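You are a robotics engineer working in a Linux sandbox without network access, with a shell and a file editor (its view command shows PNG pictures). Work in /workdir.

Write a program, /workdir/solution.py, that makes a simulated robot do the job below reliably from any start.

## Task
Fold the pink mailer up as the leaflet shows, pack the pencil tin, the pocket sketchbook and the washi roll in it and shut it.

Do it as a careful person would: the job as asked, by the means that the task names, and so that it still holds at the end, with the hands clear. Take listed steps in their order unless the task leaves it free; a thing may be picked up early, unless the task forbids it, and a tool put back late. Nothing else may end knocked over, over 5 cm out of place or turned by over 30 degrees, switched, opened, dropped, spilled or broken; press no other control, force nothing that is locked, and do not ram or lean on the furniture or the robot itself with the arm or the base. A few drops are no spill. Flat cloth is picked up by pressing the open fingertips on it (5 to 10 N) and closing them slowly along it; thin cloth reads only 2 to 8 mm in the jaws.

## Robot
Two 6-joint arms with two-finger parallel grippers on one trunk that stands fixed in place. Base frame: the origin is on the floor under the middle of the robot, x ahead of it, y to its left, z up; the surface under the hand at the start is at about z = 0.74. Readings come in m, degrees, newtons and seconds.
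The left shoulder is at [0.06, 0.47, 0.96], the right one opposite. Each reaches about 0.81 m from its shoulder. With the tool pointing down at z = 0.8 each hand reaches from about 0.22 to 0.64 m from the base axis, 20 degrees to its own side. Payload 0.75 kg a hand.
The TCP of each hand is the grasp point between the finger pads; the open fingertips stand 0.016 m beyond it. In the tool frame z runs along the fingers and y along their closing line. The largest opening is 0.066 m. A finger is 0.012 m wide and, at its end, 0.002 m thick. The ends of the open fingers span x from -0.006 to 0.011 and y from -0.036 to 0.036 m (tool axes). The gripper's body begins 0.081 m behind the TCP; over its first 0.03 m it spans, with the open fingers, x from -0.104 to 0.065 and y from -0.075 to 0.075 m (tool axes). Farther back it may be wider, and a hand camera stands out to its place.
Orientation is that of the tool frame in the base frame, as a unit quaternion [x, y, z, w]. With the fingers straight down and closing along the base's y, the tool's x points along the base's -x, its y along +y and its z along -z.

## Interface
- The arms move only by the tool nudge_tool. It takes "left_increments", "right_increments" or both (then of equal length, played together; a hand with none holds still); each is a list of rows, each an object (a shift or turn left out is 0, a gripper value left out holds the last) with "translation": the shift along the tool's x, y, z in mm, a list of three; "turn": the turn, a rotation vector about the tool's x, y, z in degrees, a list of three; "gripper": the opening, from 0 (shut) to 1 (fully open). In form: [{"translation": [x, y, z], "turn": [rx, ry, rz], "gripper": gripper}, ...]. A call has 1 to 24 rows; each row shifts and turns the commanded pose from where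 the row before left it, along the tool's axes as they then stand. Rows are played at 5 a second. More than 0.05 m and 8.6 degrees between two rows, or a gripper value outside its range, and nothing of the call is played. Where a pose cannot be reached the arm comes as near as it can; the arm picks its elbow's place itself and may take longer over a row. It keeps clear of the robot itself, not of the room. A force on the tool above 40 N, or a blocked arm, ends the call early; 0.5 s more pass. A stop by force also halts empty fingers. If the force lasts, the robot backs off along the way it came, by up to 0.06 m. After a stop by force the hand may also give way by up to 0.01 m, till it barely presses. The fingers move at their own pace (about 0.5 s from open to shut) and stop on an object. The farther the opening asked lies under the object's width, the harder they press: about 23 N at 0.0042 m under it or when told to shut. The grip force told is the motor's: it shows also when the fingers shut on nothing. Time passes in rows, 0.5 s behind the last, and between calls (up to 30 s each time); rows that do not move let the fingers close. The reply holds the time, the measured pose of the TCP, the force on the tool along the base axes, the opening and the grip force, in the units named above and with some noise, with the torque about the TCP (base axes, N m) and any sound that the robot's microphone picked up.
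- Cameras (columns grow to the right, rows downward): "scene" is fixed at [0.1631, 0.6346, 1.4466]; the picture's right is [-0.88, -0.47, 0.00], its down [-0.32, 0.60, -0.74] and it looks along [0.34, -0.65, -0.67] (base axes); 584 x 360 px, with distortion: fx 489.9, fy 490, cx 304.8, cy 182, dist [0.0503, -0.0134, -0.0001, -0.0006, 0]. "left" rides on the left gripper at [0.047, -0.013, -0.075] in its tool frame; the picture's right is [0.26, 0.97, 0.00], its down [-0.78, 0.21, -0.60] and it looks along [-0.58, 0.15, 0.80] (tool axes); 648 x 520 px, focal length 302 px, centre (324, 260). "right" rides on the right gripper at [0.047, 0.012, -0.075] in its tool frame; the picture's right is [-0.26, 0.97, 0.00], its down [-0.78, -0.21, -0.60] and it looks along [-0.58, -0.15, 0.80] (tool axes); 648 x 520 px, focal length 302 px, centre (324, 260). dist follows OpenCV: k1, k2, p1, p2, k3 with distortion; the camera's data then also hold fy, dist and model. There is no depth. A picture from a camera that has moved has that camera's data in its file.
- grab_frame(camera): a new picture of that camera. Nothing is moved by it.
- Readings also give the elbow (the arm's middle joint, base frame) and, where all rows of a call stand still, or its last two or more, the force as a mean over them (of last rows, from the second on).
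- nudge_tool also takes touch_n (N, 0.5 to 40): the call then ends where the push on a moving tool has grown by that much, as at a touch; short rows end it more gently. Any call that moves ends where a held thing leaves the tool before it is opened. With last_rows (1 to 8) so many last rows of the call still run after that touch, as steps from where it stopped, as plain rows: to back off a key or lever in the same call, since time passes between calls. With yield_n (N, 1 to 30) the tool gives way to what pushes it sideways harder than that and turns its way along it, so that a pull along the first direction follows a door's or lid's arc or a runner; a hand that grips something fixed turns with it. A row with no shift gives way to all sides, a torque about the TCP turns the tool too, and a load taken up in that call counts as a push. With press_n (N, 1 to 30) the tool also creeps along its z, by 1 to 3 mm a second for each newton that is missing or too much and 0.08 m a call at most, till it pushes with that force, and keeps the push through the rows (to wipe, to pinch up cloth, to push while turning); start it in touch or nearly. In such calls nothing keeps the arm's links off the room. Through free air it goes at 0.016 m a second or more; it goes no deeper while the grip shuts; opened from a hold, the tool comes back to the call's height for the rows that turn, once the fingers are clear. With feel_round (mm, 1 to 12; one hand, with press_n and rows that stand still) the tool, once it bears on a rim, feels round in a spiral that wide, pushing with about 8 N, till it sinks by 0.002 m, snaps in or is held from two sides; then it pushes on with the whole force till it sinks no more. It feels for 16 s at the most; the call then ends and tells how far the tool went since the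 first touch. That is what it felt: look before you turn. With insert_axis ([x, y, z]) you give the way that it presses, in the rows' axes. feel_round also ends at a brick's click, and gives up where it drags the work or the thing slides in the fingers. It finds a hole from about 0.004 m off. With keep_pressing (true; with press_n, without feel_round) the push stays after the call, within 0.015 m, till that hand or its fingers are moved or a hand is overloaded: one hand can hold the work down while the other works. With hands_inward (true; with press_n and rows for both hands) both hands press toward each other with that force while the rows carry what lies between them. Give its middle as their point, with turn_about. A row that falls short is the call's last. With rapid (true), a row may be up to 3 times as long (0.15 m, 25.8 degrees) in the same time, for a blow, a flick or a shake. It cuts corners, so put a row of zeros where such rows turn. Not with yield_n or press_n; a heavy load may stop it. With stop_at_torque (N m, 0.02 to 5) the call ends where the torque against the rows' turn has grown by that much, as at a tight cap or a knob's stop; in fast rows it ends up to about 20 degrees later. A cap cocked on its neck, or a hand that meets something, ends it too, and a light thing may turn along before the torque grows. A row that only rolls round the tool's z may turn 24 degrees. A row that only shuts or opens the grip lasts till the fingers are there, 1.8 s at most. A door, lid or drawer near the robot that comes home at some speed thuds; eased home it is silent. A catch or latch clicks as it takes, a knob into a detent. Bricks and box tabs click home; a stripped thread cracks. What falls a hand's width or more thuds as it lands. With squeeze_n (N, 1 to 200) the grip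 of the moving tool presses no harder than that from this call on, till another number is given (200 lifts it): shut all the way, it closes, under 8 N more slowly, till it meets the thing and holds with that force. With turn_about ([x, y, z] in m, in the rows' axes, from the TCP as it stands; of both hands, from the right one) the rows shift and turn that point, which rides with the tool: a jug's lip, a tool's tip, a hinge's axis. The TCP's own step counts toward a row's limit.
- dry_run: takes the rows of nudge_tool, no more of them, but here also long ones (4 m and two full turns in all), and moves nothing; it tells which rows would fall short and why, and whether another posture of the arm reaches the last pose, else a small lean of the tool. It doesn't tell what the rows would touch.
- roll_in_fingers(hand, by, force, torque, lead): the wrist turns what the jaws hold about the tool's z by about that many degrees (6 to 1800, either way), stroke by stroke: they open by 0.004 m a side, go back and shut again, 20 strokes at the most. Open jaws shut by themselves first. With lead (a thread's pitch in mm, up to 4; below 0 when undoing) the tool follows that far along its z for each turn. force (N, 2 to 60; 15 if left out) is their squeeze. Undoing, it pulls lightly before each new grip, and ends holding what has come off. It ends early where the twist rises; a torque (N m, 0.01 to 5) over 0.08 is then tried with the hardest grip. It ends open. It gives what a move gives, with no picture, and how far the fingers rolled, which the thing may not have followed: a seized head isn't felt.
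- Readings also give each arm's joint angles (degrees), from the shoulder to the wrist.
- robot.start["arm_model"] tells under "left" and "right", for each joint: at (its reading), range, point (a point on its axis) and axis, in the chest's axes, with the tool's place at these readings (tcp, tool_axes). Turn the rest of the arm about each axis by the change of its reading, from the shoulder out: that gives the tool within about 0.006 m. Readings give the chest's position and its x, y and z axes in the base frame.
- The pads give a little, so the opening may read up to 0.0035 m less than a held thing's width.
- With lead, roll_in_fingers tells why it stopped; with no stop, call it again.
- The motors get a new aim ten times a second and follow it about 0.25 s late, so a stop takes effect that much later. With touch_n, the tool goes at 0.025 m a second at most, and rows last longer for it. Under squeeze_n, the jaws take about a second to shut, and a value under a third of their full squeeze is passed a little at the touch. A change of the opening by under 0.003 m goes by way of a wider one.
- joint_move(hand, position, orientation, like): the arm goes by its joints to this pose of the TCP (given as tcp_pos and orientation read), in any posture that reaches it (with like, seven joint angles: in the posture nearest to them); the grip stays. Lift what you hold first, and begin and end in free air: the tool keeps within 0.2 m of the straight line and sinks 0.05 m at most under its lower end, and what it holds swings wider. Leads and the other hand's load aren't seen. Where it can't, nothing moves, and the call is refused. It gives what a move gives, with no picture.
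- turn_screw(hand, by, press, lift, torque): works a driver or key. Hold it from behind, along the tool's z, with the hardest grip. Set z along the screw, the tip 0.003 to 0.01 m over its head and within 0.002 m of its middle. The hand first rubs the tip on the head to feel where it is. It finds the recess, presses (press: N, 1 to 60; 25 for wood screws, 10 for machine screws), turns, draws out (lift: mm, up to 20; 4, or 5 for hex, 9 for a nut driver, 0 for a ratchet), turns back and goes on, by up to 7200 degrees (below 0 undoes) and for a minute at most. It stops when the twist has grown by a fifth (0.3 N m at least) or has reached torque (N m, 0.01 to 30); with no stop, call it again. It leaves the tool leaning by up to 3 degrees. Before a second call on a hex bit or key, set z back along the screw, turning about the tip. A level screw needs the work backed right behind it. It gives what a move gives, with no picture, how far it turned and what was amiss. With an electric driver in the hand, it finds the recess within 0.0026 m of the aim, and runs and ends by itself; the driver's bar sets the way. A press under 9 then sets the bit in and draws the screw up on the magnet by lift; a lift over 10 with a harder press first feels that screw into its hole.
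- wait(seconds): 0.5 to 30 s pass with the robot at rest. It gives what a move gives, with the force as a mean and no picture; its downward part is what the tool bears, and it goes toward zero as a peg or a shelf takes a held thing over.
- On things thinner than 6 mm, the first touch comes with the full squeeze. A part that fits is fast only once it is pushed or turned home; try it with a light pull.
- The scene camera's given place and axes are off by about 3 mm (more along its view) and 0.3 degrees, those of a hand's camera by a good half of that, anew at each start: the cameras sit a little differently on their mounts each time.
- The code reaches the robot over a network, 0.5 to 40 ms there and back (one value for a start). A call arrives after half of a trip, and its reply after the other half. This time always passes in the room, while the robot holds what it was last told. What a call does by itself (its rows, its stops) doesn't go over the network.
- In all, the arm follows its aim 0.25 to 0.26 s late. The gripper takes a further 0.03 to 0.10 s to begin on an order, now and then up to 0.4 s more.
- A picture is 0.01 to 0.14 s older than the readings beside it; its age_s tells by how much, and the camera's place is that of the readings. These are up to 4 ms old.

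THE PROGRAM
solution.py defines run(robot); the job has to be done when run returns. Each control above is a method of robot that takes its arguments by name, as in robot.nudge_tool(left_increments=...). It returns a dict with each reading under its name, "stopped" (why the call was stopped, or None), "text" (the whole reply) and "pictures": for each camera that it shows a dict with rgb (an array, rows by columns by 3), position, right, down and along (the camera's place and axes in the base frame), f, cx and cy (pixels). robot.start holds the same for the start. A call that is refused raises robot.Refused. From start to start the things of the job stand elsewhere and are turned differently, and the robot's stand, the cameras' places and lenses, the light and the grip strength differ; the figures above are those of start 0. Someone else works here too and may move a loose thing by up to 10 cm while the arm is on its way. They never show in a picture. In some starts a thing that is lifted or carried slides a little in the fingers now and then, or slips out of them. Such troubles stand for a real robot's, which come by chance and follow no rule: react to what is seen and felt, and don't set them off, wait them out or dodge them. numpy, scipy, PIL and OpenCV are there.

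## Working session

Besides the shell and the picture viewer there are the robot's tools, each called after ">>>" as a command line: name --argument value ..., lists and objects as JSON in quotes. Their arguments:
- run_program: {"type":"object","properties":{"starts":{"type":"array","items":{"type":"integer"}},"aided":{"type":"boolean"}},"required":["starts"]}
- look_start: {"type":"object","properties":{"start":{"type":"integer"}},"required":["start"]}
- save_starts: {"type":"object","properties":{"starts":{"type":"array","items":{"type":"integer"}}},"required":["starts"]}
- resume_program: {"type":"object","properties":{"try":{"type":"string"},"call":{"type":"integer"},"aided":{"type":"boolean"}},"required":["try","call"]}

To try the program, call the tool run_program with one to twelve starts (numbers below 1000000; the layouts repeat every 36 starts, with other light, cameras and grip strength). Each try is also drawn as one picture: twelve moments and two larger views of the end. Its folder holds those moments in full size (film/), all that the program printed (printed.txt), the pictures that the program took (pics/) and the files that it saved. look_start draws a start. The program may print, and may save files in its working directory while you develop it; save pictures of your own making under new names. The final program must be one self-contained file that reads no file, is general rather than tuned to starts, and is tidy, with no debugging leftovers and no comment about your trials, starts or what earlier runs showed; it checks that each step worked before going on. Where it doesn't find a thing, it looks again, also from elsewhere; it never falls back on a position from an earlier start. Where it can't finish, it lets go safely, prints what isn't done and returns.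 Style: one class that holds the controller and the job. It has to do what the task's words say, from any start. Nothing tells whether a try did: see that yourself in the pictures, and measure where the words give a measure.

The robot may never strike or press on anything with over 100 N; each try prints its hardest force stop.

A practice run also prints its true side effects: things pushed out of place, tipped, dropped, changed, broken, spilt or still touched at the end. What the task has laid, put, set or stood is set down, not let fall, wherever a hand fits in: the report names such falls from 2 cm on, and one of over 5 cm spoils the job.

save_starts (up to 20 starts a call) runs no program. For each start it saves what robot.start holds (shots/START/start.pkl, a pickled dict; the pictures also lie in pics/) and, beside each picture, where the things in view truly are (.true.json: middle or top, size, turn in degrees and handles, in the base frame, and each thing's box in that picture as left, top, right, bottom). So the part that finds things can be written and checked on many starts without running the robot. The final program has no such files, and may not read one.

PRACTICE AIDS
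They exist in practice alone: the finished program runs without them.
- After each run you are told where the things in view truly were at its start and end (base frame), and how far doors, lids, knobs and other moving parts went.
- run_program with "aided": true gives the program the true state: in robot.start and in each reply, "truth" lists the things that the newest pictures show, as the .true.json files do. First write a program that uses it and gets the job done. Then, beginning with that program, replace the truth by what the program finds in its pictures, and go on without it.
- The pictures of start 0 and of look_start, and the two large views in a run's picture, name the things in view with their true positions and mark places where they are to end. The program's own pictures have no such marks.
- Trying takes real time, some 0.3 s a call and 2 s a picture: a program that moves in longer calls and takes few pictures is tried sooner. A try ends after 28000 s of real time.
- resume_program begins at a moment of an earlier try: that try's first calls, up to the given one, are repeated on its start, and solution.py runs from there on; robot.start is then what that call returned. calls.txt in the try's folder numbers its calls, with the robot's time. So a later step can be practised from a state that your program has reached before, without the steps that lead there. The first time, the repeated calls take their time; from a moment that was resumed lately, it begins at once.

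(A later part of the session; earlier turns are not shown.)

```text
truly, parts that move: pink mailer right back ear turns from 90 (shut) to 0 (open) degrees: 0 at the start, -15.7 to 170 on the way, 89.5 at the end; pink mailer back wall turns from 90 (shut) to 0 (open) degrees: -0 at the start, -0.3 to 145.4 on the way, 89.8 at the end; pink mailer right lid wing turns from 90 (shut) to 0 (open) degrees: 0 at the start, -3.7 to 172 on the way, 103.1 at the end; pink mailer lid turns from 90 (shut) to 0 (open) degrees: -0 at the start, -97.9 to 92.3 on the way, 88.1 at the end; pink mailer left inner wall turns from 90 (shut) to 0 (open) degrees: -0 at the start, -0 to 111.8 on the way, 94.1 at the end; pink mailer right outer wall turns from 90 (shut) to 0 (open) degrees: -0 at the start, -0.3 to 90.2 on the way, 89.6 at the end; pink mailer right wall top turns from 90 (shut) to 0 (open) degrees: -0 at the start, -0.7 to 90.2 on the way, 79 at the end; pink mailer left wall top turns from 90 (shut) to 0 (open) degrees: -0 at the start, -1.9 to 96.1 on the way, 85.2 at the end

start 9: the program ran to its end; ended at 1107 s after 646 calls; force stops 0; side effects: none; picture: runs/122_start9/film.png
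truly, at the start (base frame, m): pink mailer middle [0.312, -0.127, 0.741], turned -60.0 degrees; pencil tin middle [0.448, 0.179, 0.754], turned -86.0 degrees; pink mailer inside top [0.315, -0.125, 0.743], turned -60.0 degrees; pocket sketchbook middle [0.294, 0.182, 0.754], turned -7.0 degrees; washi roll middle [0.372, 0.181, 0.754], turned -91.0 degrees; order board middle [0.372, 0.181, 0.745], turned -91.0 degrees; pink mailer left outer wall middle [0.255, -0.027, 0.741], turned to -0.0 degrees (shut 90.0, open 0.0); pink mailer left lid wing middle [0.407, 0.038, 0.741], turned to 0.0 degrees (shut 90.0, open 0.0); pink mailer left wall top middle [0.237, 0.003, 0.741], turned to -0.0 degrees (shut 90.0, open 0.0); pink mailer left front ear middle [0.19, -0.079, 0.741], turned to -0.0 degrees (shut 90.0, open 0.0); pink mailer left back ear middle [0.332, 0.003, 0.741], turned to 0.0 degrees (shut 90.0, open 0.0); pink mailer front wall middle [0.24, -0.168, 0.741], turned to 0.0 degrees (shut 90.0, open 0.0); pink mailer back wall middle [0.384, -0.085, 0.741], turned to -0.0 degrees (shut 90.0, open 0.0); pink mailer left inner wall middle [0.22, 0.033, 0.741], turned to -0.0 degrees (shut 90.0, open 0.0); pink mailer right outer wall middle [0.369, -0.227, 0.741], turned to -0.0 degrees (shut 90.0, open 0.0); pink mailer lid middle [0.455, -0.045, 0.741], turned to -0.0 degrees (shut 90.0, open 0.0)
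truly, at the end (base frame, m): pink mailer middle [0.347, 0.0, 0.741], turned -94.0 degrees; order board middle [0.372, 0.18, 0.745], turned -91.0 degrees; pink mailer right wall top middle [0.342, -0.08, 0.805], turned to 80.5 degrees (shut 90.0, open 0.0); pink mailer left wall top middle [0.352, 0.08, 0.805], turned to 90.0 degrees (shut 90.0, open 0.0); pink mailer left outer wall middle [0.353, 0.084, 0.773], turned to 89.5 degrees (shut 90.0, open 0.0); pink mailer right outer wall middle [0.342, -0.083, 0.773], turned to 89.6 degrees (shut 90.0, open 0.0); pink mailer left front ear middle [0.323, 0.082, 0.772], turned to 89.4 degrees (shut 90.0, open 0.0); pink mailer left lid wing middle [0.352, 0.068, 0.786], turned to 100.0 degrees (shut 90.0, open 0.0); pink mailer right lid wing middle [0.343, -0.066, 0.787], turned to 103.0 degrees (shut 90.0, open 0.0); pink mailer right inner wall middle [0.342, -0.076, 0.775], turned to 98.7 degrees (shut 90.0, open 0.0); pink mailer left inner wall middle [0.352, 0.077, 0.774], turned to 89.3 degrees (shut 90.0, open 0.0); pink mailer right front ear middle [0.313, -0.078, 0.772], turned to 89.5 degrees (shut 90.0, open 0.0); pink mailer lid middle [0.349, 0.0, 0.809], turned to 85.2 degrees (shut 90.0, open 0.0); pink mailer tuck flap middle [0.299, 0.003, 0.786], turned to 93.8 degrees (shut 90.0, open 0.0); pink mailer front wall middle [0.295, 0.004, 0.773], turned to 89.2 degrees (shut 90.0, open 0.0); pink mailer back wall middle [0.399, -0.003, 0.773], turned to 89.6 degrees (shut 90.0, open 0.0)
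truly, parts that move: pink mailer left outer wall turns from 90 (shut) to 0 (open) degrees: -0 at the start, -0.1 to 90.2 on the way, 89.5 at the end; pink mailer left lid wing turns from 90 (shut) to 0 (open) degrees: 0 at the start, 0 to 172 on the way, 100 at the end; pink mailer left wall top turns from 90 (shut) to 0 (open) degrees: -0 at the start, -1.1 to 93.4 on the way, 90 at the end; pink mailer left front ear turns from 90 (shut) to 0 (open) degrees: -0 at the start, -5.6 to 171.6 on the way, 89.4 at the end; pink mailer left back ear turns from 90 (shut) to 0 (open) degrees: 0 at the start, -13.8 to 163.8 on the way, 89.7 at the end; pink mailer front wall turns from 90 (shut) to 0 (open) degrees: 0 at the start, 0 to 139.4 on the way, 89.2 at the end; pink mailer back wall turns from 90 (shut) to 0 (open) degrees: -0 at the start, -0.1 to 144.3 on the way, 89.6 at the end; pink mailer left inner wall turns from 90 (shut) to 0 (open) degrees: -0 at the start, -0 to 113.6 on the way, 89.3 at the end

start 10: the program ran to its end; ended at 1103 s after 625 calls; force stops 0; side effects: none; picture: runs/122_start10/film.png
truly, at the start (base frame, m): pink mailer middle [0.341, -0.171, 0.741], turned -69.0 degrees; pencil tin middle [0.52, 0.216, 0.754], turned 5.0 degrees; pink mailer inside top [0.345, -0.17, 0.743], turned -69.0 degrees; pocket sketchbook middle [0.52, 0.062, 0.754], turned 84.0 degrees; washi roll middle [0.52, 0.14, 0.754], turned 0.0 degrees; order board middle [0.52, 0.14, 0.745], turned 0.0 degrees; pink mailer front wall middle [0.264, -0.2, 0.741], turned to 0.0 degrees (shut 90.0, open 0.0); pink mailer left outer wall middle [0.301, -0.064, 0.741], turned to -0.0 degrees (shut 90.0, open 0.0); pink mailer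 left front ear middle [0.229, -0.104, 0.741], turned to -0.0 degrees (shut 90.0, open 0.0); pink mailer back wall middle [0.419, -0.142, 0.741], turned to -0.0 degrees (shut 90.0, open 0.0); pink mailer left wall top middle [0.288, -0.031, 0.741], turned to -0.0 degrees (shut 90.0, open 0.0); pink mailer left back ear middle [0.381, -0.046, 0.741], turned to 0.0 degrees (shut 90.0, open 0.0); pink mailer right front ear middle [0.301, -0.296, 0.741], turned to -0.0 degrees (shut 90.0, open 0.0); pink mailer left inner wall middle [0.276, 0.001, 0.741], turned to -0.0 degrees (shut 90.0, open 0.0); pink mailer right outer wall middle [0.382, -0.279, 0.741], turned to -0.0 degrees (shut 90.0, open 0.0); pink mailer right back ear middle [0.454, -0.238, 0.741], turned to 0.0 degrees (shut 90.0, open 0.0)
truly, at the end (base frame, m): pink mailer left wall top middle [0.342, 0.086, 0.805], turned to 82.5 degrees (shut 90.0, open 0.0); pink mailer right wall top middle [0.335, -0.074, 0.805], turned to 78.6 degrees (shut 90.0, open 0.0); pink mailer left outer wall middle [0.342, 0.09, 0.773], turned to 89.6 degrees (shut 90.0, open 0.0); pink mailer left inner wall middle [0.341, 0.082, 0.775], turned to 96.8 degrees (shut 90.0, open 0.0); pink mailer right outer wall middle [0.335, -0.077, 0.773], turned to 89.7 degrees (shut 90.0, open 0.0); pink mailer left lid wing middle [0.343, 0.074, 0.781], turned to 100.0 degrees (shut 90.0, open 0.0); pink mailer right inner wall middle [0.335, -0.07, 0.775], turned to 100.6 degrees (shut 90.0, open 0.0); pink mailer right lid wing middle [0.338, -0.061, 0.782], turned to 103.2 degrees (shut 90.0, open 0.0); order board middle [0.52, 0.14, 0.745], turned 0.0 degrees; pink mailer lid middle [0.34, 0.006, 0.804], turned to 90.6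 degrees (shut 90.0, open 0.0); pink mailer tuck flap middle [0.29, 0.008, 0.776], turned to 88.9 degrees (shut 90.0, open 0.0); pink mailer front wall middle [0.286, 0.008, 0.773], turned to 89.2 degrees (shut 90.0, open 0.0); pink mailer back wall middle [0.39, 0.004, 0.773], turned to 89.8 degrees (shut 90.0, open 0.0)
truly, parts that move: pink mailer front wall turns from 90 (shut) to 0 (open) degrees: 0 at the start, 0 to 139.9 on the way, 89.2 at the end; pink mailer left outer wall turns from 90 (shut) to 0 (open) degrees: -0 at the start, -0.1 to 90.4 on the way, 89.6 at the end; pink mailer left front ear turns from 90 (shut) to 0 (open) degrees: -0 at the start, -6.1 to 172 on the way, 89.4 at the end; pink mailer back wall turns from 90 (shut) to 0 (open) degrees: -0 at the start, -0.1 to 144.5 on the way, 89.8 at the end; pink mailer left wall top turns from 90 (shut) to 0 (open) degrees: -0 at the start, -1.1 to 85.4 on the way, 82.5 at the end; pink mailer left back ear turns from 90 (shut) to 0 (open) degrees: 0 at the start, -14.1 to 160.8 on the way, 89.7 at the end; pink mailer right front ear turns from 90 (shut) to 0 (open) degrees: -0 at the start, -5.5 to 167.7 on the way, 89.5 at the end; pink mailer left inner wall turns from 90 (shut) to 0 (open) degrees: -0 at the start, -0 to 119.7 on the way, 96.8 at the end

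start 11: the program ran to its end; ended at 837 s after 573 calls; force stops 0; side effects: parcel right side is still touched; picture: runs/122_start11/film.png
truly, at the start (base frame, m): pink mailer middle [0.365, -0.278, 0.741], turned -105.0 degrees; pencil tin middle [0.528, 0.069, 0.754], turned -90.0 degrees; pink mailer inside top [0.369, -0.279, 0.743], turned -105.0 degrees; pocket sketchbook middle [0.375, 0.081, 0.754], turned -11.0 degrees; washi roll middle [0.452, 0.075, 0.754], turned -95.0 degrees; pink mailer front wall middle [0.285, -0.257, 0.741], turned to 0.0 degrees (shut 90.0, open 0.0); pink mailer right outer wall middle [0.335, -0.389, 0.741], turned to -0.0 degrees (shut 90.0, open 0.0); order board middle [0.452, 0.075, 0.745], turned -95.0 degrees; pink mailer right front ear middle [0.26, -0.356, 0.741], turned to -0.0 degrees (shut 90.0, open 0.0); pink mailer back wall middle [0.445, -0.3, 0.741], turned to -0.0 degrees (shut 90.0, open 0.0); pink mailer right wall top middle [0.326, -0.423, 0.741], turned to -0.0 degrees (shut 90.0, open 0.0); pink mailer right back ear middle [0.417, -0.398, 0.741], turned to 0.0 degrees (shut 90.0, open 0.0); pink mailer left front ear middle [0.313, -0.158, 0.741], turned to -0.0 degrees (shut 90.0, open 0.0); pink mailer right inner wall middle [0.318, -0.456, 0.741], turned to -0.0 degrees (shut 90.0, open 0.0); pink mailer left outer wall middle [0.395, -0.167, 0.741], turned to -0.0 degrees (shut 90.0, open 0.0); pink mailer left back ear middle [0.47, -0.2, 0.741], turned to 0.0 degrees (shut 90.0, open 0.0)
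truly, at the end (base frame, m): pink mailer middle [0.252, -0.052, 0.801], turned -146.0 degrees; pencil tin middle [0.529, 0.07, 0.754], turned -91.0 degrees; pink mailer inside top [0.254, -0.056, 0.8], turned -146.0 degrees; pocket sketchbook middle [0.376, 0.087, 0.754], turned -12.0 degrees; washi roll middle [0.452, 0.097, 0.754], turned -101.0 degrees; pink mailer right inner wall middle [0.122, -0.144, 0.89], turned to 17.2 degrees (shut 90.0, open 0.0); pink mailer right wall top middle [0.141, -0.127, 0.868], turned to 0.2 degrees (shut 90.0, open 0.0); pink mailer right front ear middle [0.198, -0.068, 0.884], turned to 75.9 degrees (shut 90.0, open 0.0); pink mailer right outer wall middle [0.167, -0.109, 0.852], turned to 0.2 degrees (shut 90.0, open 0.0); pink mailer front wall middle [0.252, -0.007, 0.851], turned to 72.7 degrees (shut 90.0, open 0.0); pink mailer right back ear middle [0.229, -0.138, 0.846], turned to 89.3 degrees (shut 90.0, open 0.0); pink mailer left front ear middle [0.323, 0.015, 0.809], turned to 84.3 degrees (shut 90.0, open 0.0); pink mailer left inner wall middle [0.363, -0.017, 0.809], turned to 70.0 degrees (shut 90.0, open 0.0); pink mailer left wall top middle [0.376, -0.001, 0.785], turned to 39.3 degrees (shut 90.0, open 0.0); pink mailer left outer wall middle [0.344, -0.005, 0.773], turned to 49.4 degrees (shut 90.0, open 0.0); pink mailer right lid wing middle [0.267, -0.221, 0.848], turned to 16.3 degrees (shut 90.0, open 0.0)
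truly, parts that move: pink mailer front wall turns from 90 (shut) to 0 (open) degrees: 0 at the start, 0 to 141 on the way, 72.7 at the end; pink mailer right outer wall turns from 90 (shut) to 0 (open) degrees: -0 at the start, -0.2 to 4 on the way, 0.2 at the end; pink mailer right front ear turns from 90 (shut) to 0 (open) degrees: -0 at the start, -7 to 147.8 on the way, 75.9 at the end; pink mailer back wall turns from 90 (shut) to 0 (open) degrees: -0 at the start, -0.1 to 144.9 on the way, 62.2 at the end; pink mailer right wall top turns from 90 (shut) to 0 (open) degrees: -0 at the start, -0.8 to 7.3 on the way, 0.2 at the end; pink mailer right back ear turns from 90 (shut) to 0 (open) degrees: 0 at the start, -14.3 to 172 on the way, 89.3 at the end; pink mailer left front ear turns from 90 (shut) to 0 (open) degrees: -0 at the start, -7.6 to 169.1 on the way, 84.3 at the end; pink mailer right inner wall turns from 90 (shut) to 0 (open) degrees: -0 at the start, -0 to 33.8 on the way, 17.2 at the end

start 12: the program ran to its end; ended at 1434 s after 907 calls; force stops 1, the hardest at 43 N; side effects: none; picture: runs/122_start12/film.png
truly, at the start (base frame, m): pink mailer middle [0.282, -0.12, 0.741], turned -103.0 degrees; pencil tin middle [0.495, 0.2, 0.754], turned -91.0 degrees; pink mailer inside top [0.286, -0.121, 0.743], turned -103.0 degrees; pocket sketchbook middle [0.342, 0.216, 0.754], turned -12.0 degrees; washi roll middle [0.419, 0.208, 0.754], turned -96.0 degrees; pink mailer left outer wall middle [0.307, -0.007, 0.741], turned to -0.0 degrees (shut 90.0, open 0.0); pink mailer left front ear middle [0.225, -0.002, 0.741], turned to -0.0 degrees (shut 90.0, open 0.0); pink mailer left wall top middle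 [0.314, 0.027, 0.741], turned to -0.0 degrees (shut 90.0, open 0.0); pink mailer front wall middle [0.201, -0.102, 0.741], turned to 0.0 degrees (shut 90.0, open 0.0); pink mailer left back ear middle [0.384, -0.037, 0.741], turned to 0.0 degrees (shut 90.0, open 0.0); pink mailer back wall middle [0.363, -0.138, 0.741], turned to -0.0 degrees (shut 90.0, open 0.0); pink mailer left inner wall middle [0.322, 0.06, 0.741], turned to -0.0 degrees (shut 90.0, open 0.0); order board middle [0.419, 0.208, 0.745], turned -96.0 degrees; pink mailer right outer wall middle [0.257, -0.232, 0.741], turned to -0.0 degrees (shut 90.0, open 0.0); pink mailer right front ear middle [0.18, -0.202, 0.741], turned to -0.0 degrees (shut 90.0, open 0.0); pink mailer left lid wing middle [0.463, -0.063, 0.741], turned to 0.0 degrees (shut 90.0, open 0.0)
truly, at the end (base frame, m): pink mailer middle [0.351, -0.02, 0.741], turned -91.0 degrees; pencil tin middle [0.35, 0.016, 0.751], turned -1.0 degrees; pocket sketchbook middle [0.373, -0.047, 0.751], turned 178.0 degrees; washi roll middle [0.331, -0.043, 0.751], turned 106.0 degrees; pink mailer right lid wing middle [0.348, -0.087, 0.816], turned to 102.6 degrees (shut 90.0, open 0.0); pink mailer left lid wing middle [0.349, 0.048, 0.816], turned to 99.6 degrees (shut 90.0, open 0.0); pink mailer right wall top middle [0.351, -0.1, 0.805], turned to 78.2 degrees (shut 90.0, open 0.0); pink mailer left wall top middle [0.352, 0.06, 0.804], turned to 94.1 degrees (shut 90.0, open 0.0); pink mailer tuck flap middle [0.298, -0.02, 0.849], turned to 68.3 degrees (shut 90.0, open 0.0); pink mailer lid middle [0.362, -0.02, 0.834], turned to 52.0 degrees (shut 90.0, open 0.0); pink mailer right inner wall middle [0.351, -0.097, 0.775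], turned to 101.0 degrees (shut 90.0, open 0.0); pink mailer right outer wall middle [0.351, -0.104, 0.773], turned to 89.7 degrees (shut 90.0, open 0.0); pink mailer left outer wall middle [0.352, 0.063, 0.773], turned to 89.6 degrees (shut 90.0, open 0.0); pink mailer left inner wall middle [0.352, 0.056, 0.773], turned to 85.2 degrees (shut 90.0, open 0.0); pink mailer front wall middle [0.301, -0.02, 0.773], turned to 91.2 degrees (shut 90.0, open 0.0); pink mailer back wall middle [0.402, -0.021, 0.773], turned to 91.2 degrees (shut 90.0, open 0.0)
truly, parts that move: pink mailer left outer wall turns from 90 (shut) to 0 (open) degrees: -0 at the start, -0.2 to 90.4 on the way, 89.6 at the end; pink mailer left front ear turns from 90 (shut) to 0 (open) degrees: -0 at the start, -4.6 to 167.9 on the way, 89.5 at the end; pink mailer left wall top turns from 90 (shut) to 0 (open) degrees: -0 at the start, -1.2 to 98.1 on the way, 94.1 at the end; pink mailer front wall turns from 90 (shut) to 0 (open) degrees: 0 at the start, 0 to 138.5 on the way, 91.2 at the end; pink mailer left back ear turns from 90 (shut) to 0 (open) degrees: 0 at the start, -14.8 to 164.8 on the way, 89.4 at the end; pink mailer back wall turns from 90 (shut) to 0 (open) degrees: -0 at the start, -0.1 to 144.9 on the way, 91.2 at the end; pink mailer left inner wall turns from 90 (shut) to 0 (open) degrees: -0 at the start, -0 to 111.4 on the way, 85.2 at the end; pink mailer right outer wall turns from 90 (shut) to 0 (open) degrees: -0 at the start, -0.3 to 90.4 on the way, 89.7 at the end

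start 16: the program ran to its end; ended at 1118 s after 644 calls; force stops 0; side effects: none; picture: runs/122_start16/film.png
truly, at the start (base frame, m): pink mailer middle [0.319, -0.087, 0.741], turned -69.0 degrees; pencil tin middle [0.479, 0.208, 0.754], turned -89.0 degrees; pink mailer inside top [0.323, -0.085, 0.743], turned -69.0 degrees; pocket sketchbook middle [0.326, 0.219, 0.754], turned -10.0 degrees; washi roll middle [0.403, 0.213, 0.754], turned -94.0 degrees; order board middle [0.403, 0.213, 0.745], turned -94.0 degrees; pink mailer back wall middle [0.396, -0.057, 0.741], turned to -0.0 degrees (shut 90.0, open 0.0); pink mailer right outer wall middle [0.361, -0.194, 0.741], turned to -0.0 degrees (shut 90.0, open 0.0); pink mailer front wall middle [0.242, -0.117, 0.741], turned to 0.0 degrees (shut 90.0, open 0.0); pink mailer right back ear middle [0.432, -0.153, 0.741], turned to 0.0 degrees (shut 90.0, open 0.0); pink mailer right front ear middle [0.28, -0.212, 0.741], turned to -0.0 degrees (shut 90.0, open 0.0); pink mailer right wall top middle [0.373, -0.226, 0.741], turned to -0.0 degrees (shut 90.0, open 0.0); pink mailer left outer wall middle [0.277, 0.02, 0.741], turned to -0.0 degrees (shut 90.0, open 0.0); pink mailer right inner wall middle [0.386, -0.258, 0.741], turned to -0.0 degrees (shut 90.0, open 0.0); pink mailer left back ear middle [0.358, 0.038, 0.741], turned to 0.0 degrees (shut 90.0, open 0.0); pink mailer lid middle [0.472, -0.027, 0.741], turned to -0.0 degrees (shut 90.0, open 0.0)
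truly, at the end (base frame, m): pink mailer middle [0.351, 0.002, 0.741], turned -94.0 degrees; order board middle [0.403, 0.213, 0.745], turned -94.0 degrees; pink mailer left wall top middle [0.356, 0.083, 0.805], turned to 83.7 degrees (shut 90.0, open 0.0); pink mailer right wall top middle [0.345, -0.078, 0.805], turned to 78.5 degrees (shut 90.0, open 0.0); pink mailer left outer wall middle [0.356, 0.086, 0.773], turned to 89.6 degrees (shut 90.0, open 0.0); pink mailer right outer wall middle [0.345, -0.081, 0.773], turned to 89.7 degrees (shut 90.0, open 0.0); pink mailer left front ear middle [0.327, 0.084, 0.772], turned to 89.4 degrees (shut 90.0, open 0.0); pink mailer right inner wall middle [0.346, -0.074, 0.775], turned to 100.7 degrees (shut 90.0, open 0.0); pink mailer left inner wall middle [0.356, 0.079, 0.775], turned to 95.6 degrees (shut 90.0, open 0.0); pink mailer right front ear middle [0.316, -0.076, 0.772], turned to 89.5 degrees (shut 90.0, open 0.0); pink mailer left lid wing middle [0.358, 0.07, 0.781], turned to 99.8 degrees (shut 90.0, open 0.0); pink mailer right lid wing middle [0.349, -0.064, 0.781], turned to 103.1 degrees (shut 90.0, open 0.0); pink mailer lid middle [0.353, 0.002, 0.803], turned to 91.6 degrees (shut 90.0, open 0.0); pink mailer tuck flap middle [0.303, 0.006, 0.774], turned to 87.9 degrees (shut 90.0, open 0.0); pink mailer front wall middle [0.299, 0.006, 0.773], turned to 89.2 degrees (shut 90.0, open 0.0); pink mailer back wall middle [0.402, -0.001, 0.773], turned to 89.7 degrees (shut 90.0, open 0.0)
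truly, parts that move: pink mailer back wall turns from 90 (shut) to 0 (open) degrees: -0 at the start, -0.5 to 144.2 on the way, 89.7 at the end; pink mailer right outer wall turns from 90 (shut) to 0 (open) degrees: -0 at the start, -0.3 to 90.4 on the way, 89.7 at the end; pink mailer front wall turns from 90 (shut) to 0 (open) degrees: 0 at the start, 0 to 139.9 on the way, 89.2 at the end; pink mailer right back ear turns from 90 (shut) to 0 (open) degrees: 0 at the start, -13.2 to 170.5 on the way, 89.4 at the end; pink mailer right front ear turns from 90 (shut) to 0 (open) degrees: -0 at the start, -5.7 to 166.3 on the way, 89.5 at the end; pink mailer right wall top turns from 90 (shut) to 0 (open) degrees: -0 at the start, -1.1 to 89.2 on the way, 78.5 at the end; pink mailer left outer wall turns from 90 (shut) to 0 (open) degrees: -0 at the start, -0.2 to 90.5 on the way, 89.6 at the end; pink mailer right inner wall turns from 90 (shut) to 0 (open) degrees: -0 at the start, -0 to 113.9 on the way, 100.7 at the end

start 17: the program ran to its end; ended at 1154 s after 665 calls; force stops 0; side effects: none; picture: runs/122_start17/film.png
truly, at the start (base frame, m): pink mailer middle [0.393, -0.242, 0.741], turned -23.0 degrees; pencil tin middle [0.465, 0.153, 0.754], turned -82.0 degrees; pink mailer inside top [0.394, -0.238, 0.743], turned -23.0 degrees; pocket sketchbook middle [0.311, 0.145, 0.754], turned -3.0 degrees; washi roll middle [0.389, 0.149, 0.754], turned -87.0 degrees; pink mailer right front ear middle [0.456, -0.357, 0.741], turned to -0.0 degrees (shut 90.0, open 0.0); pink mailer right outer wall middle [0.499, -0.287, 0.741], turned to -0.0 degrees (shut 90.0, open 0.0); pink mailer front wall middle [0.361,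 -0.318, 0.741], turned to 0.0 degrees (shut 90.0, open 0.0); pink mailer right wall top middle [0.531, -0.3, 0.741], turned to -0.0 degrees (shut 90.0, open 0.0); pink mailer right inner wall middle [0.562, -0.313, 0.741], turned to -0.0 degrees (shut 90.0, open 0.0); pink mailer right back ear middle [0.519, -0.207, 0.741], turned to 0.0 degrees (shut 90.0, open 0.0); pink mailer back wall middle [0.425, -0.165, 0.741], turned to -0.0 degrees (shut 90.0, open 0.0); pink mailer left front ear middle [0.266, -0.278, 0.741], turned to -0.0 degrees (shut 90.0, open 0.0); pink mailer left outer wall middle [0.287, -0.198, 0.741], turned to -0.0 degrees (shut 90.0, open 0.0); pink mailer left back ear middle [0.33, -0.127, 0.741], turned to 0.0 degrees (shut 90.0, open 0.0); mailer leaflet middle [0.717, -0.287, 0.873], turned -91.0 degrees
truly, at the end (base frame, m): pink mailer inside top [0.354, -0.025, 0.743], turned -92.0 degrees; pink mailer right wall top middle [0.347, -0.105, 0.805], turned to 80.2 degrees (shut 90.0, open 0.0); order board middle [0.389, 0.149, 0.745], turned -87.0 degrees; pink mailer right outer wall middle [0.347, -0.109, 0.773], turned to 89.6 degrees (shut 90.0, open 0.0); pink mailer right inner wall middle [0.347, -0.102, 0.775], turned to 99.0 degrees (shut 90.0, open 0.0); pink mailer right lid wing middle [0.351, -0.092, 0.78], turned to 103.0 degrees (shut 90.0, open 0.0); pink mailer left wall top middle [0.352, 0.055, 0.805], turned to 88.9 degrees (shut 90.0, open 0.0); pink mailer left outer wall middle [0.352, 0.058, 0.773], turned to 89.6 degrees (shut 90.0, open 0.0); pink mailer left inner wall middle [0.352, 0.051, 0.774], turned to 90.4 degrees (shut 90.0, open 0.0); pink mailer left lid wing middle [0.355, 0.043, 0.78],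 turned to 99.7 degrees (shut 90.0, open 0.0); pink mailer lid middle [0.351, -0.025, 0.802], turned to 92.9 degrees (shut 90.0, open 0.0); pink mailer tuck flap middle [0.301, -0.024, 0.772], turned to 86.6 degrees (shut 90.0, open 0.0); pink mailer front wall middle [0.298, -0.024, 0.773], turned to 89.2 degrees (shut 90.0, open 0.0); pink mailer back wall middle [0.401, -0.027, 0.773], turned to 89.7 degrees (shut 90.0, open 0.0); mailer leaflet middle [0.717, -0.287, 0.873], turned -91.0 degrees
truly, parts that move: pink mailer right front ear turns from 90 (shut) to 0 (open) degrees: -0 at the start, -3.2 to 168.9 on the way, 89.5 at the end; pink mailer right outer wall turns from 90 (shut) to 0 (open) degrees: -0 at the start, -0.3 to 90.1 on the way, 89.6 at the end; pink mailer front wall turns from 90 (shut) to 0 (open) degrees: 0 at the start, 0 to 137.8 on the way, 89.2 at the end; pink mailer right wall top turns from 90 (shut) to 0 (open) degrees: -0 at the start, -1.1 to 89.7 on the way, 80.2 at the end; pink mailer right inner wall turns from 90 (shut) to 0 (open) degrees: -0 at the start, -0 to 114.5 on the way, 99 at the end; pink mailer right back ear turns from 90 (shut) to 0 (open) degrees: 0 at the start, -13.6 to 169 on the way, 89.5 at the end; pink mailer back wall turns from 90 (shut) to 0 (open) degrees: -0 at the start, -0.2 to 144.3 on the way, 89.7 at the end; pink mailer left front ear turns from 90 (shut) to 0 (open) degrees: -0 at the start, -3.8 to 172 on the way, 89.4 at the end

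start 18: the program ran to its end; ended at 1161 s after 687 calls; force stops 0; side effects: none; picture: runs/122_start18/film.png
truly, at the start (base frame, m): pink mailer middle [0.346, -0.083, 0.741], turned -115.0 degrees; pencil tin middle [0.544, 0.196, 0.754], turned -96.0 degrees; pink mailer inside top [0.349, -0.085, 0.743], turned -115.0 degrees; pocket sketchbook middle [0.393, 0.227, 0.754], turned -17.0 degrees; washi roll middle [0.469, 0.211, 0.754], turned -101.0 degrees; pink mailer front wall middle [0.271, -0.048, 0.741], turned to 0.0 degrees (shut 90.0, open 0.0); pink mailer left front ear middle [0.315, 0.045, 0.741], turned to -0.0 degrees (shut 90.0, open 0.0); pink mailer right front ear middle [0.229, -0.141, 0.741], turned to -0.0 degrees (shut 90.0, open 0.0); pink mailer left outer wall middle [0.394, 0.021, 0.741], turned to -0.0 degrees (shut 90.0, open 0.0); pink mailer right outer wall middle [0.297, -0.187, 0.741], turned to -0.0 degrees (shut 90.0, open 0.0); pink mailer back wall middle [0.421, -0.118, 0.741], turned to -0.0 degrees (shut 90.0, open 0.0); pink mailer left wall top middle [0.409, 0.053, 0.741], turned to -0.0 degrees (shut 90.0, open 0.0); pink mailer right wall top middle [0.282, -0.219, 0.741], turned to -0.0 degrees (shut 90.0, open 0.0); pink mailer left back ear middle [0.463, -0.024, 0.741], turned to 0.0 degrees (shut 90.0, open 0.0); pink mailer right back ear middle [0.376, -0.21, 0.741], turned to 0.0 degrees (shut 90.0, open 0.0); pink mailer left inner wall middle [0.424, 0.084, 0.741], turned to -0.0 degrees (shut 90.0, open 0.0)
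truly, at the end (base frame, m): pink mailer middle [0.338, -0.003, 0.741], turned -92.0 degrees; pink mailer right wall top middle [0.336, -0.083, 0.805], turned to 79.5 degrees (shut 90.0, open 0.0); pink mailer left wall top middle [0.34, 0.077, 0.804], turned to 93.7 degrees (shut 90.0, open 0.0); order board middle [0.47, 0.211, 0.745], turned -101.0 degrees; pink mailer right outer wall middle [0.336, -0.087, 0.773], turned to 89.6 degrees (shut 90.0, open 0.0); pink mailer right inner wall middle [0.336, -0.079, 0.775], turned to 99.8 degrees (shut 90.0, open 0.0); pink mailer right front ear middle [0.307, -0.082, 0.772], turned to 89.5 degrees (shut 90.0, open 0.0); pink mailer right lid wing middle [0.339, -0.07, 0.781], turned to 103.0 degrees (shut 90.0, open 0.0); pink mailer left outer wall middle [0.341, 0.08, 0.773], turned to 89.6 degrees (shut 90.0, open 0.0); pink mailer left front ear middle [0.311, 0.078, 0.772], turned to 89.4 degrees (shut 90.0, open 0.0); pink mailer left inner wall middle [0.34, 0.073, 0.773], turned to 85.6 degrees (shut 90.0, open 0.0); pink mailer left lid wing middle [0.343, 0.065, 0.781], turned to 99.8 degrees (shut 90.0, open 0.0); pink mailer lid middle [0.34, -0.003, 0.804], turned to 91.6 degrees (shut 90.0, open 0.0); pink mailer tuck flap middle [0.29, -0.002, 0.775], turned to 87.8 degrees (shut 90.0, open 0.0); pink mailer back wall middle [0.39, -0.005, 0.773], turned to 89.3 degrees (shut 90.0, open 0.0); pink mailer front wall middle [0.286, -0.002, 0.773], turned to 89.2 degrees (shut 90.0, open 0.0)
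truly, parts that move: pink mailer front wall turns from 90 (shut) to 0 (open) degrees: 0 at the start, 0 to 139.9 on the way, 89.2 at the end; pink mailer left front ear turns from 90 (shut) to 0 (open) degrees: -0 at the start, -6.4 to 170.6 on the way, 89.4 at the end; pink mailer right front ear turns from 90 (shut) to 0 (open) degrees: -0 at the start, -5.9 to 172 on the way, 89.5 at the end; pink mailer left outer wall turns from 90 (shut) to 0 (open) degrees: -0 at the start, -0.2 to 90.5 on the way, 89.6 at the end; pink mailer right outer wall turns from 90 (shut) to 0 (open) degrees: -0 at the start, -0.1 to 90.4 on the way, 89.6 at the end; pink mailer back wall turns from 90 (shut) to 0 (open) degrees: -0 at the start, -0.1 to 144.3 on the way, 89.3 at the end; pink mailer left wall top turns from 90 (shut) to 0 (open) degrees: -0 at the start, -1.4 to 95.1 on the way, 93.7 at the end; pink mailer right wall top turns from 90 (shut) to 0 (open) degrees: -0 at the start, -1.2 to 90.8 on the way, 79.5 at the end

start 28: the program ran to its end; ended at 1063 s after 727 calls; force stops 0; side effects: none; picture: runs/122_start28/film.png
truly, at the start (base frame, m): pink mailer middle [0.377, 0.011, 0.741], turned -45.0 degrees; pencil tin middle [0.223, 0.372, 0.754], turned 46.0 degrees; pink mailer inside top [0.38, 0.014, 0.743], turned -45.0 degrees; pocket sketchbook middle [0.325, 0.256, 0.754], turned 125.0 degrees; washi roll middle [0.273, 0.315, 0.754], turned 41.0 degrees; pink mailer left front ear middle [0.247, 0.026, 0.741], turned to -0.0 degrees (shut 90.0, open 0.0); pink mailer left outer wall middle [0.296, 0.092, 0.741], turned to -0.0 degrees (shut 90.0, open 0.0); pink mailer left wall top middle [0.271, 0.117, 0.741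], turned to -0.0 degrees (shut 90.0, open 0.0); pink mailer front wall middle [0.319, -0.047, 0.741], turned to 0.0 degrees (shut 90.0, open 0.0); pink mailer left inner wall middle [0.247, 0.141, 0.741], turned to -0.0 degrees (shut 90.0, open 0.0); pink mailer left back ear middle [0.362, 0.142, 0.741], turned to 0.0 degrees (shut 90.0, open 0.0); pink mailer back wall middle [0.436, 0.071, 0.741], turned to -0.0 degrees (shut 90.0, open 0.0); pink mailer right front ear middle [0.393, -0.119, 0.741], turned to -0.0 degrees (shut 90.0, open 0.0); pink mailer right outer wall middle [0.459, -0.069, 0.741], turned to -0.0 degrees (shut 90.0, open 0.0); pink mailer left lid wing middle [0.425, 0.195, 0.741], turned to 0.0 degrees (shut 90.0, open 0.0); order board middle [0.273, 0.315, 0.745], turned 41.0 degrees
truly, at the end (base frame, m): pink mailer middle [0.337, 0.004, 0.741], turned -89.0 degrees; pencil tin middle [0.338, 0.04, 0.751], turned -178.0 degrees; pink mailer inside top [0.341, 0.004, 0.743], turned -89.0 degrees; pocket sketchbook middle [0.365, -0.021, 0.751], turned 0.0 degrees; washi roll middle [0.319, -0.02, 0.751], turned -68.0 degrees; pink mailer right lid wing middle [0.433, -0.088, 0.84], turned to 24.7 degrees (shut 90.0, open 0.0); pink mailer right wall top middle [0.337, -0.076, 0.805], turned to 79.9 degrees (shut 90.0, open 0.0); pink mailer left wall top middle [0.336, 0.085, 0.805], turned to 86.6 degrees (shut 90.0, open 0.0); pink mailer right inner wall middle [0.337, -0.072, 0.775], turned to 99.3 degrees (shut 90.0, open 0.0); pink mailer right outer wall middle [0.338, -0.079, 0.773], turned to 89.6 degrees (shut 90.0, open 0.0); pink mailer right back ear middle [0.37, -0.076, 0.774], turned to 89.4 degrees (shut 90.0, open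 0.0); pink mailer right front ear middle [0.305, -0.076, 0.774], turned to 89.4 degrees (shut 90.0, open 0.0); pink mailer left front ear middle [0.303, 0.084, 0.774], turned to 89.4 degrees (shut 90.0, open 0.0); pink mailer left lid wing middle [0.436, 0.1, 0.832], turned to 0.2 degrees (shut 90.0, open 0.0); pink mailer left inner wall middle [0.336, 0.081, 0.774], turned to 92.7 degrees (shut 90.0, open 0.0); pink mailer lid middle [0.437, 0.005, 0.832], turned to -49.5 degrees (shut 90.0, open 0.0)
truly, parts that move: pink mailer left front ear turns from 90 (shut) to 0 (open) degrees: -0 at the start, -6.9 to 168.8 on the way, 89.4 at the end; pink mailer left outer wall turns from 90 (shut) to 0 (open) degrees: -0 at the start, -0.1 to 90.4 on the way, 89.5 at the end; pink mailer left wall top turns from 90 (shut) to 0 (open) degrees: -0 at the start, -1.2 to 86.7 on the way, 86.6 at the end; pink mailer front wall turns from 90 (shut) to 0 (open) degrees: 0 at the start, 0 to 140.4 on the way, 83 at the end; pink mailer left inner wall turns from 90 (shut) to 0 (open) degrees: -0 at the start, -0 to 121.3 on the way, 92.7 at the end; pink mailer left back ear turns from 90 (shut) to 0 (open) degrees: 0 at the start, -10.1 to 163.9 on the way, 89.4 at the end; pink mailer back wall turns from 90 (shut) to 0 (open) degrees: -0 at the start, -0.2 to 142.1 on the way, 83.1 at the end; pink mailer right front ear turns from 90 (shut) to 0 (open) degrees: -0 at the start, -6.4 to 172 on the way, 89.4 at the end

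start 33: the program ran to its end; ended at 309 s after 216 calls; force stops 0; side effects: none; picture: runs/122_start33/film.png
truly, at the start (base frame, m): pink mailer middle [0.419, -0.182, 0.741], turned -94.0 degrees; pencil tin middle [0.609, 0.12, 0.754], turned -88.0 degrees; pink mailer inside top [0.423, -0.183, 0.743], turned -94.0 degrees; pocket sketchbook middle [0.455, 0.129, 0.754], turned -9.0 degrees; washi roll middle [0.533, 0.125, 0.754], turned -93.0 degrees; pink mailer front wall middle [0.336, -0.176, 0.741], turned to 0.0 degrees (shut 90.0, open 0.0); pink mailer right front ear middle [0.33, -0.279, 0.741], turned to -0.0 degrees (shut 90.0, open 0.0); pink mailer right outer wall middle [0.411, -0.297, 0.741], turned to -0.0 degrees (shut 90.0, open 0.0); pink mailer left front ear middle [0.345, -0.074, 0.741], turned to -0.0 degrees (shut 90.0, open 0.0); pink mailer right wall top middle [0.408, -0.332, 0.741], turned to -0.0 degrees (shut 90.0, open 0.0); pink mailer back wall middle [0.502, -0.188, 0.741], turned to -0.0 degrees (shut 90.0, open 0.0); pink mailer left outer wall middle [0.427, -0.068, 0.741], turned to -0.0 degrees (shut 90.0, open 0.0); pink mailer right back ear middle [0.493, -0.291, 0.741], turned to 0.0 degrees (shut 90.0, open 0.0); pink mailer right inner wall middle [0.406, -0.366, 0.741], turned to -0.0 degrees (shut 90.0, open 0.0); pink mailer left wall top middle [0.43, -0.033, 0.741], turned to -0.0 degrees (shut 90.0, open 0.0); pink mailer left back ear middle [0.508, -0.086, 0.741], turned to 0.0 degrees (shut 90.0, open 0.0)
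truly, at the end (base frame, m): pink mailer middle [0.348, -0.107, 0.741], turned -91.0 degrees; pencil tin middle [0.609, 0.12, 0.754], turned -88.0 degrees; pink mailer inside top [0.352, -0.107, 0.743], turned -91.0 degrees; pocket sketchbook middle [0.455, 0.129, 0.754], turned -9.0 degrees; washi roll middle [0.533, 0.125, 0.754], turned -93.0 degrees; pink mailer right lid wing middle [0.433, -0.202, 0.849], turned to 21.6 degrees (shut 90.0, open 0.0); pink mailer left lid wing middle [0.444, -0.014, 0.846], turned to 0.2 degrees (shut 90.0, open 0.0); pink mailer tuck flap middle [0.472, -0.109, 0.918], turned to 0.5 degrees (shut 90.0, open 0.0); pink mailer lid middle [0.443, -0.109, 0.846], turned to 0.8 degrees (shut 90.0, open 0.0); pink mailer right back ear middle [0.41, -0.211, 0.769], turned to -3.4 degrees (shut 90.0, open 0.0); pink mailer left back ear middle [0.414, -0.006, 0.769], turned to -3.6 degrees (shut 90.0, open 0.0); pink mailer right inner wall middle [0.345, -0.289, 0.752], turned to 18.4 degrees (shut 90.0, open 0.0); pink mailer right outer wall middle [0.346, -0.222, 0.742], turned to 0.2 degrees (shut 90.0, open 0.0); pink mailer right wall top middle [0.345, -0.257, 0.742], turned to 0.9 degrees (shut 90.0, open 0.0); pink mailer right front ear middle [0.265, -0.208, 0.749], turned to 0.2 degrees (shut 90.0, open 0.0); pink mailer left outer wall middle [0.35, 0.008, 0.742], turned to 0.1 degrees (shut 90.0, open 0.0)
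truly, parts that move: pink mailer front wall turns from 90 (shut) to 0 (open) degrees: 0 at the start, 0 to 14.1 on the way, 14.1 at the end; pink mailer right front ear turns from 90 (shut) to 0 (open) degrees: -0 at the start, -0 to 0.2 on the way, 0.2 at the end; pink mailer right outer wall turns from 90 (shut) to 0 (open) degrees: -0 at the start, -0.1 to 3.5 on the way, 0.2 at the end; pink mailer left front ear turns from 90 (shut) to 0 (open) degrees: -0 at the start, -0 to 1.4 on the way, 1.2 at the end; pink mailer right wall top turns from 90 (shut) to 0 (open) degrees: -0 at the start, -0.7 to 7.3 on the way, 0.9 at the end; pink mailer back wall turns from 90 (shut) to 0 (open) degrees: -0 at the start, -0.1 to 144.4 on the way, 67 at the end; pink mailer left outer wall turns from 90 (shut) to 0 (open) degrees: -0 at the start, -0.1 to 0.6 on the way, 0.1 at the end; pink mailer right back ear turns from 90 (shut) to 0 (open) degrees: 0 at the start, -13.5 to 0.4 on the way, -3.4 at the end
```

```bash
cd /workdir; for n in 2 6 8 9 10 11 12 16 17 18 28 33; do echo "== $n"; grep -a "TROUBLE\|AGAIN\|HALT\|STOP\|SLIPPED\|FINISHED\|Error" runs/122_start$n/out.txt | cut -c1-110 | head -14; done
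```

```text
== 2
118 TROUBLE the right arm fell short
183 TROUBLE the right arm fell short
329 AGAIN folding the left outer wall: it did not hold
774 FINISHED
== 6
382 STOP row 3 (left hand): the held thing left the tool; the commanded pose is now
431 STOP row 3 (left hand): the held thing left the tool; the commanded pose is now
465 STOP row 1 (right hand): the force on the tool passed its limit at 44 N (the re
465 TROUBLE stopped in row 1 (right hand): the force
518 TROUBLE the left outer wall is out of reach
570 TROUBLE the left outer wall is out of reach
577 AGAIN locking the left wall: the left outer wall is out of reach
680 STOP row 3 (left hand): the held thing left the tool; the commanded pose is now
732 STOP row 2 (left hand): the held thing left the tool; the commanded pose is now
1063 FINISHED
== 8
657 FINISHED
== 9
482 TROUBLE the pocket sketchbook is not in the fingers
644 FINISHED
== 10
398 STOP row 1 (right hand): the held thing left the tool; the commanded pose is no
623 FINISHED
== 11
371 STOP row 3 (left hand): the held thing left the tool; the commanded pose is now
464 STOP row 3 (left hand): the held thing left the tool; the commanded pose is now
533 AGAIN the mailer is not seen as it should be
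553 AGAIN the mailer is not seen as it should be
573 AGAIN the mailer is not seen as it should be
573 HALT the mailer is not seen as it should be
== 12
383 STOP row 1 (left hand): the held thing left the tool; the commanded pose is now
384 STOP row 1 (left hand): the held thing left the tool; the commanded pose is now
533 STOP row 1 (left hand): the force on the tool passed its limit at 43 N (the rea
533 TROUBLE stopped in row 1 (left hand): the force 
688 STOP row 3 (right hand): the held thing left the tool; the commanded pose is no
734 STOP row 3 (right hand): the held thing left the tool; the commanded pose is no
750 AGAIN shutting the lid: it did not hold
830 AGAIN shutting the lid: it did not hold
907 AGAIN shutting the lid: it did not hold
907 HALT shutting the lid: it did not hold
== 16
642 FINISHED
== 17
73 TROUBLE no flap to slide the mailer by
510 TROUBLE the pocket sketchbook is not in the fingers
662 FINISHED
== 18
650 STOP row 4 (right hand): the held thing left the tool; the commanded pose is no
652 STOP row 3 (right hand): the held thing left the tool; the commanded pose is no
685 FINISHED
== 28
56 TROUBLE no flap to slide the mailer by
61 TROUBLE no flap to slide the mailer by
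74 TROUBLE the right arm fell short
117 TROUBLE the right arm fell short
134 TROUBLE the right arm fell short
416 STOP row 3 (left hand): the held thing left the tool; the commanded pose is now
417 STOP row 3 (left hand): the held thing left the tool; the commanded pose is now
472 STOP row 3 (left hand): the held thing left the tool; the commanded pose is now
620 TROUBLE the pocket sketchbook is not in the fingers
672 TROUBLE the left lid wing is out of reach
677 TROUBLE the left lid wing is out of reach
682 TROUBLE the left lid wing is out of reach
687 AGAIN folding the lid's flaps: the left lid wing is out of reach
692 TROUBLE the left lid wing is out of reach
== 33
161 TROUBLE no room for the hands
166 TROUBLE no room for the hands
171 TROUBLE no room for the hands
176 AGAIN folding the front wall: no room for the hands
181 TROUBLE no room for the hands
186 TROUBLE no room for the hands
191 TROUBLE no room for the hands
196 AGAIN folding the front wall: no room for the hands
201 TROUBLE no room for the hands
206 TROUBLE no room for the hands
211 TROUBLE no room for the hands
216 AGAIN folding the front wall: no room for the hands
216 HALT folding the front wall: no room for the hands
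```

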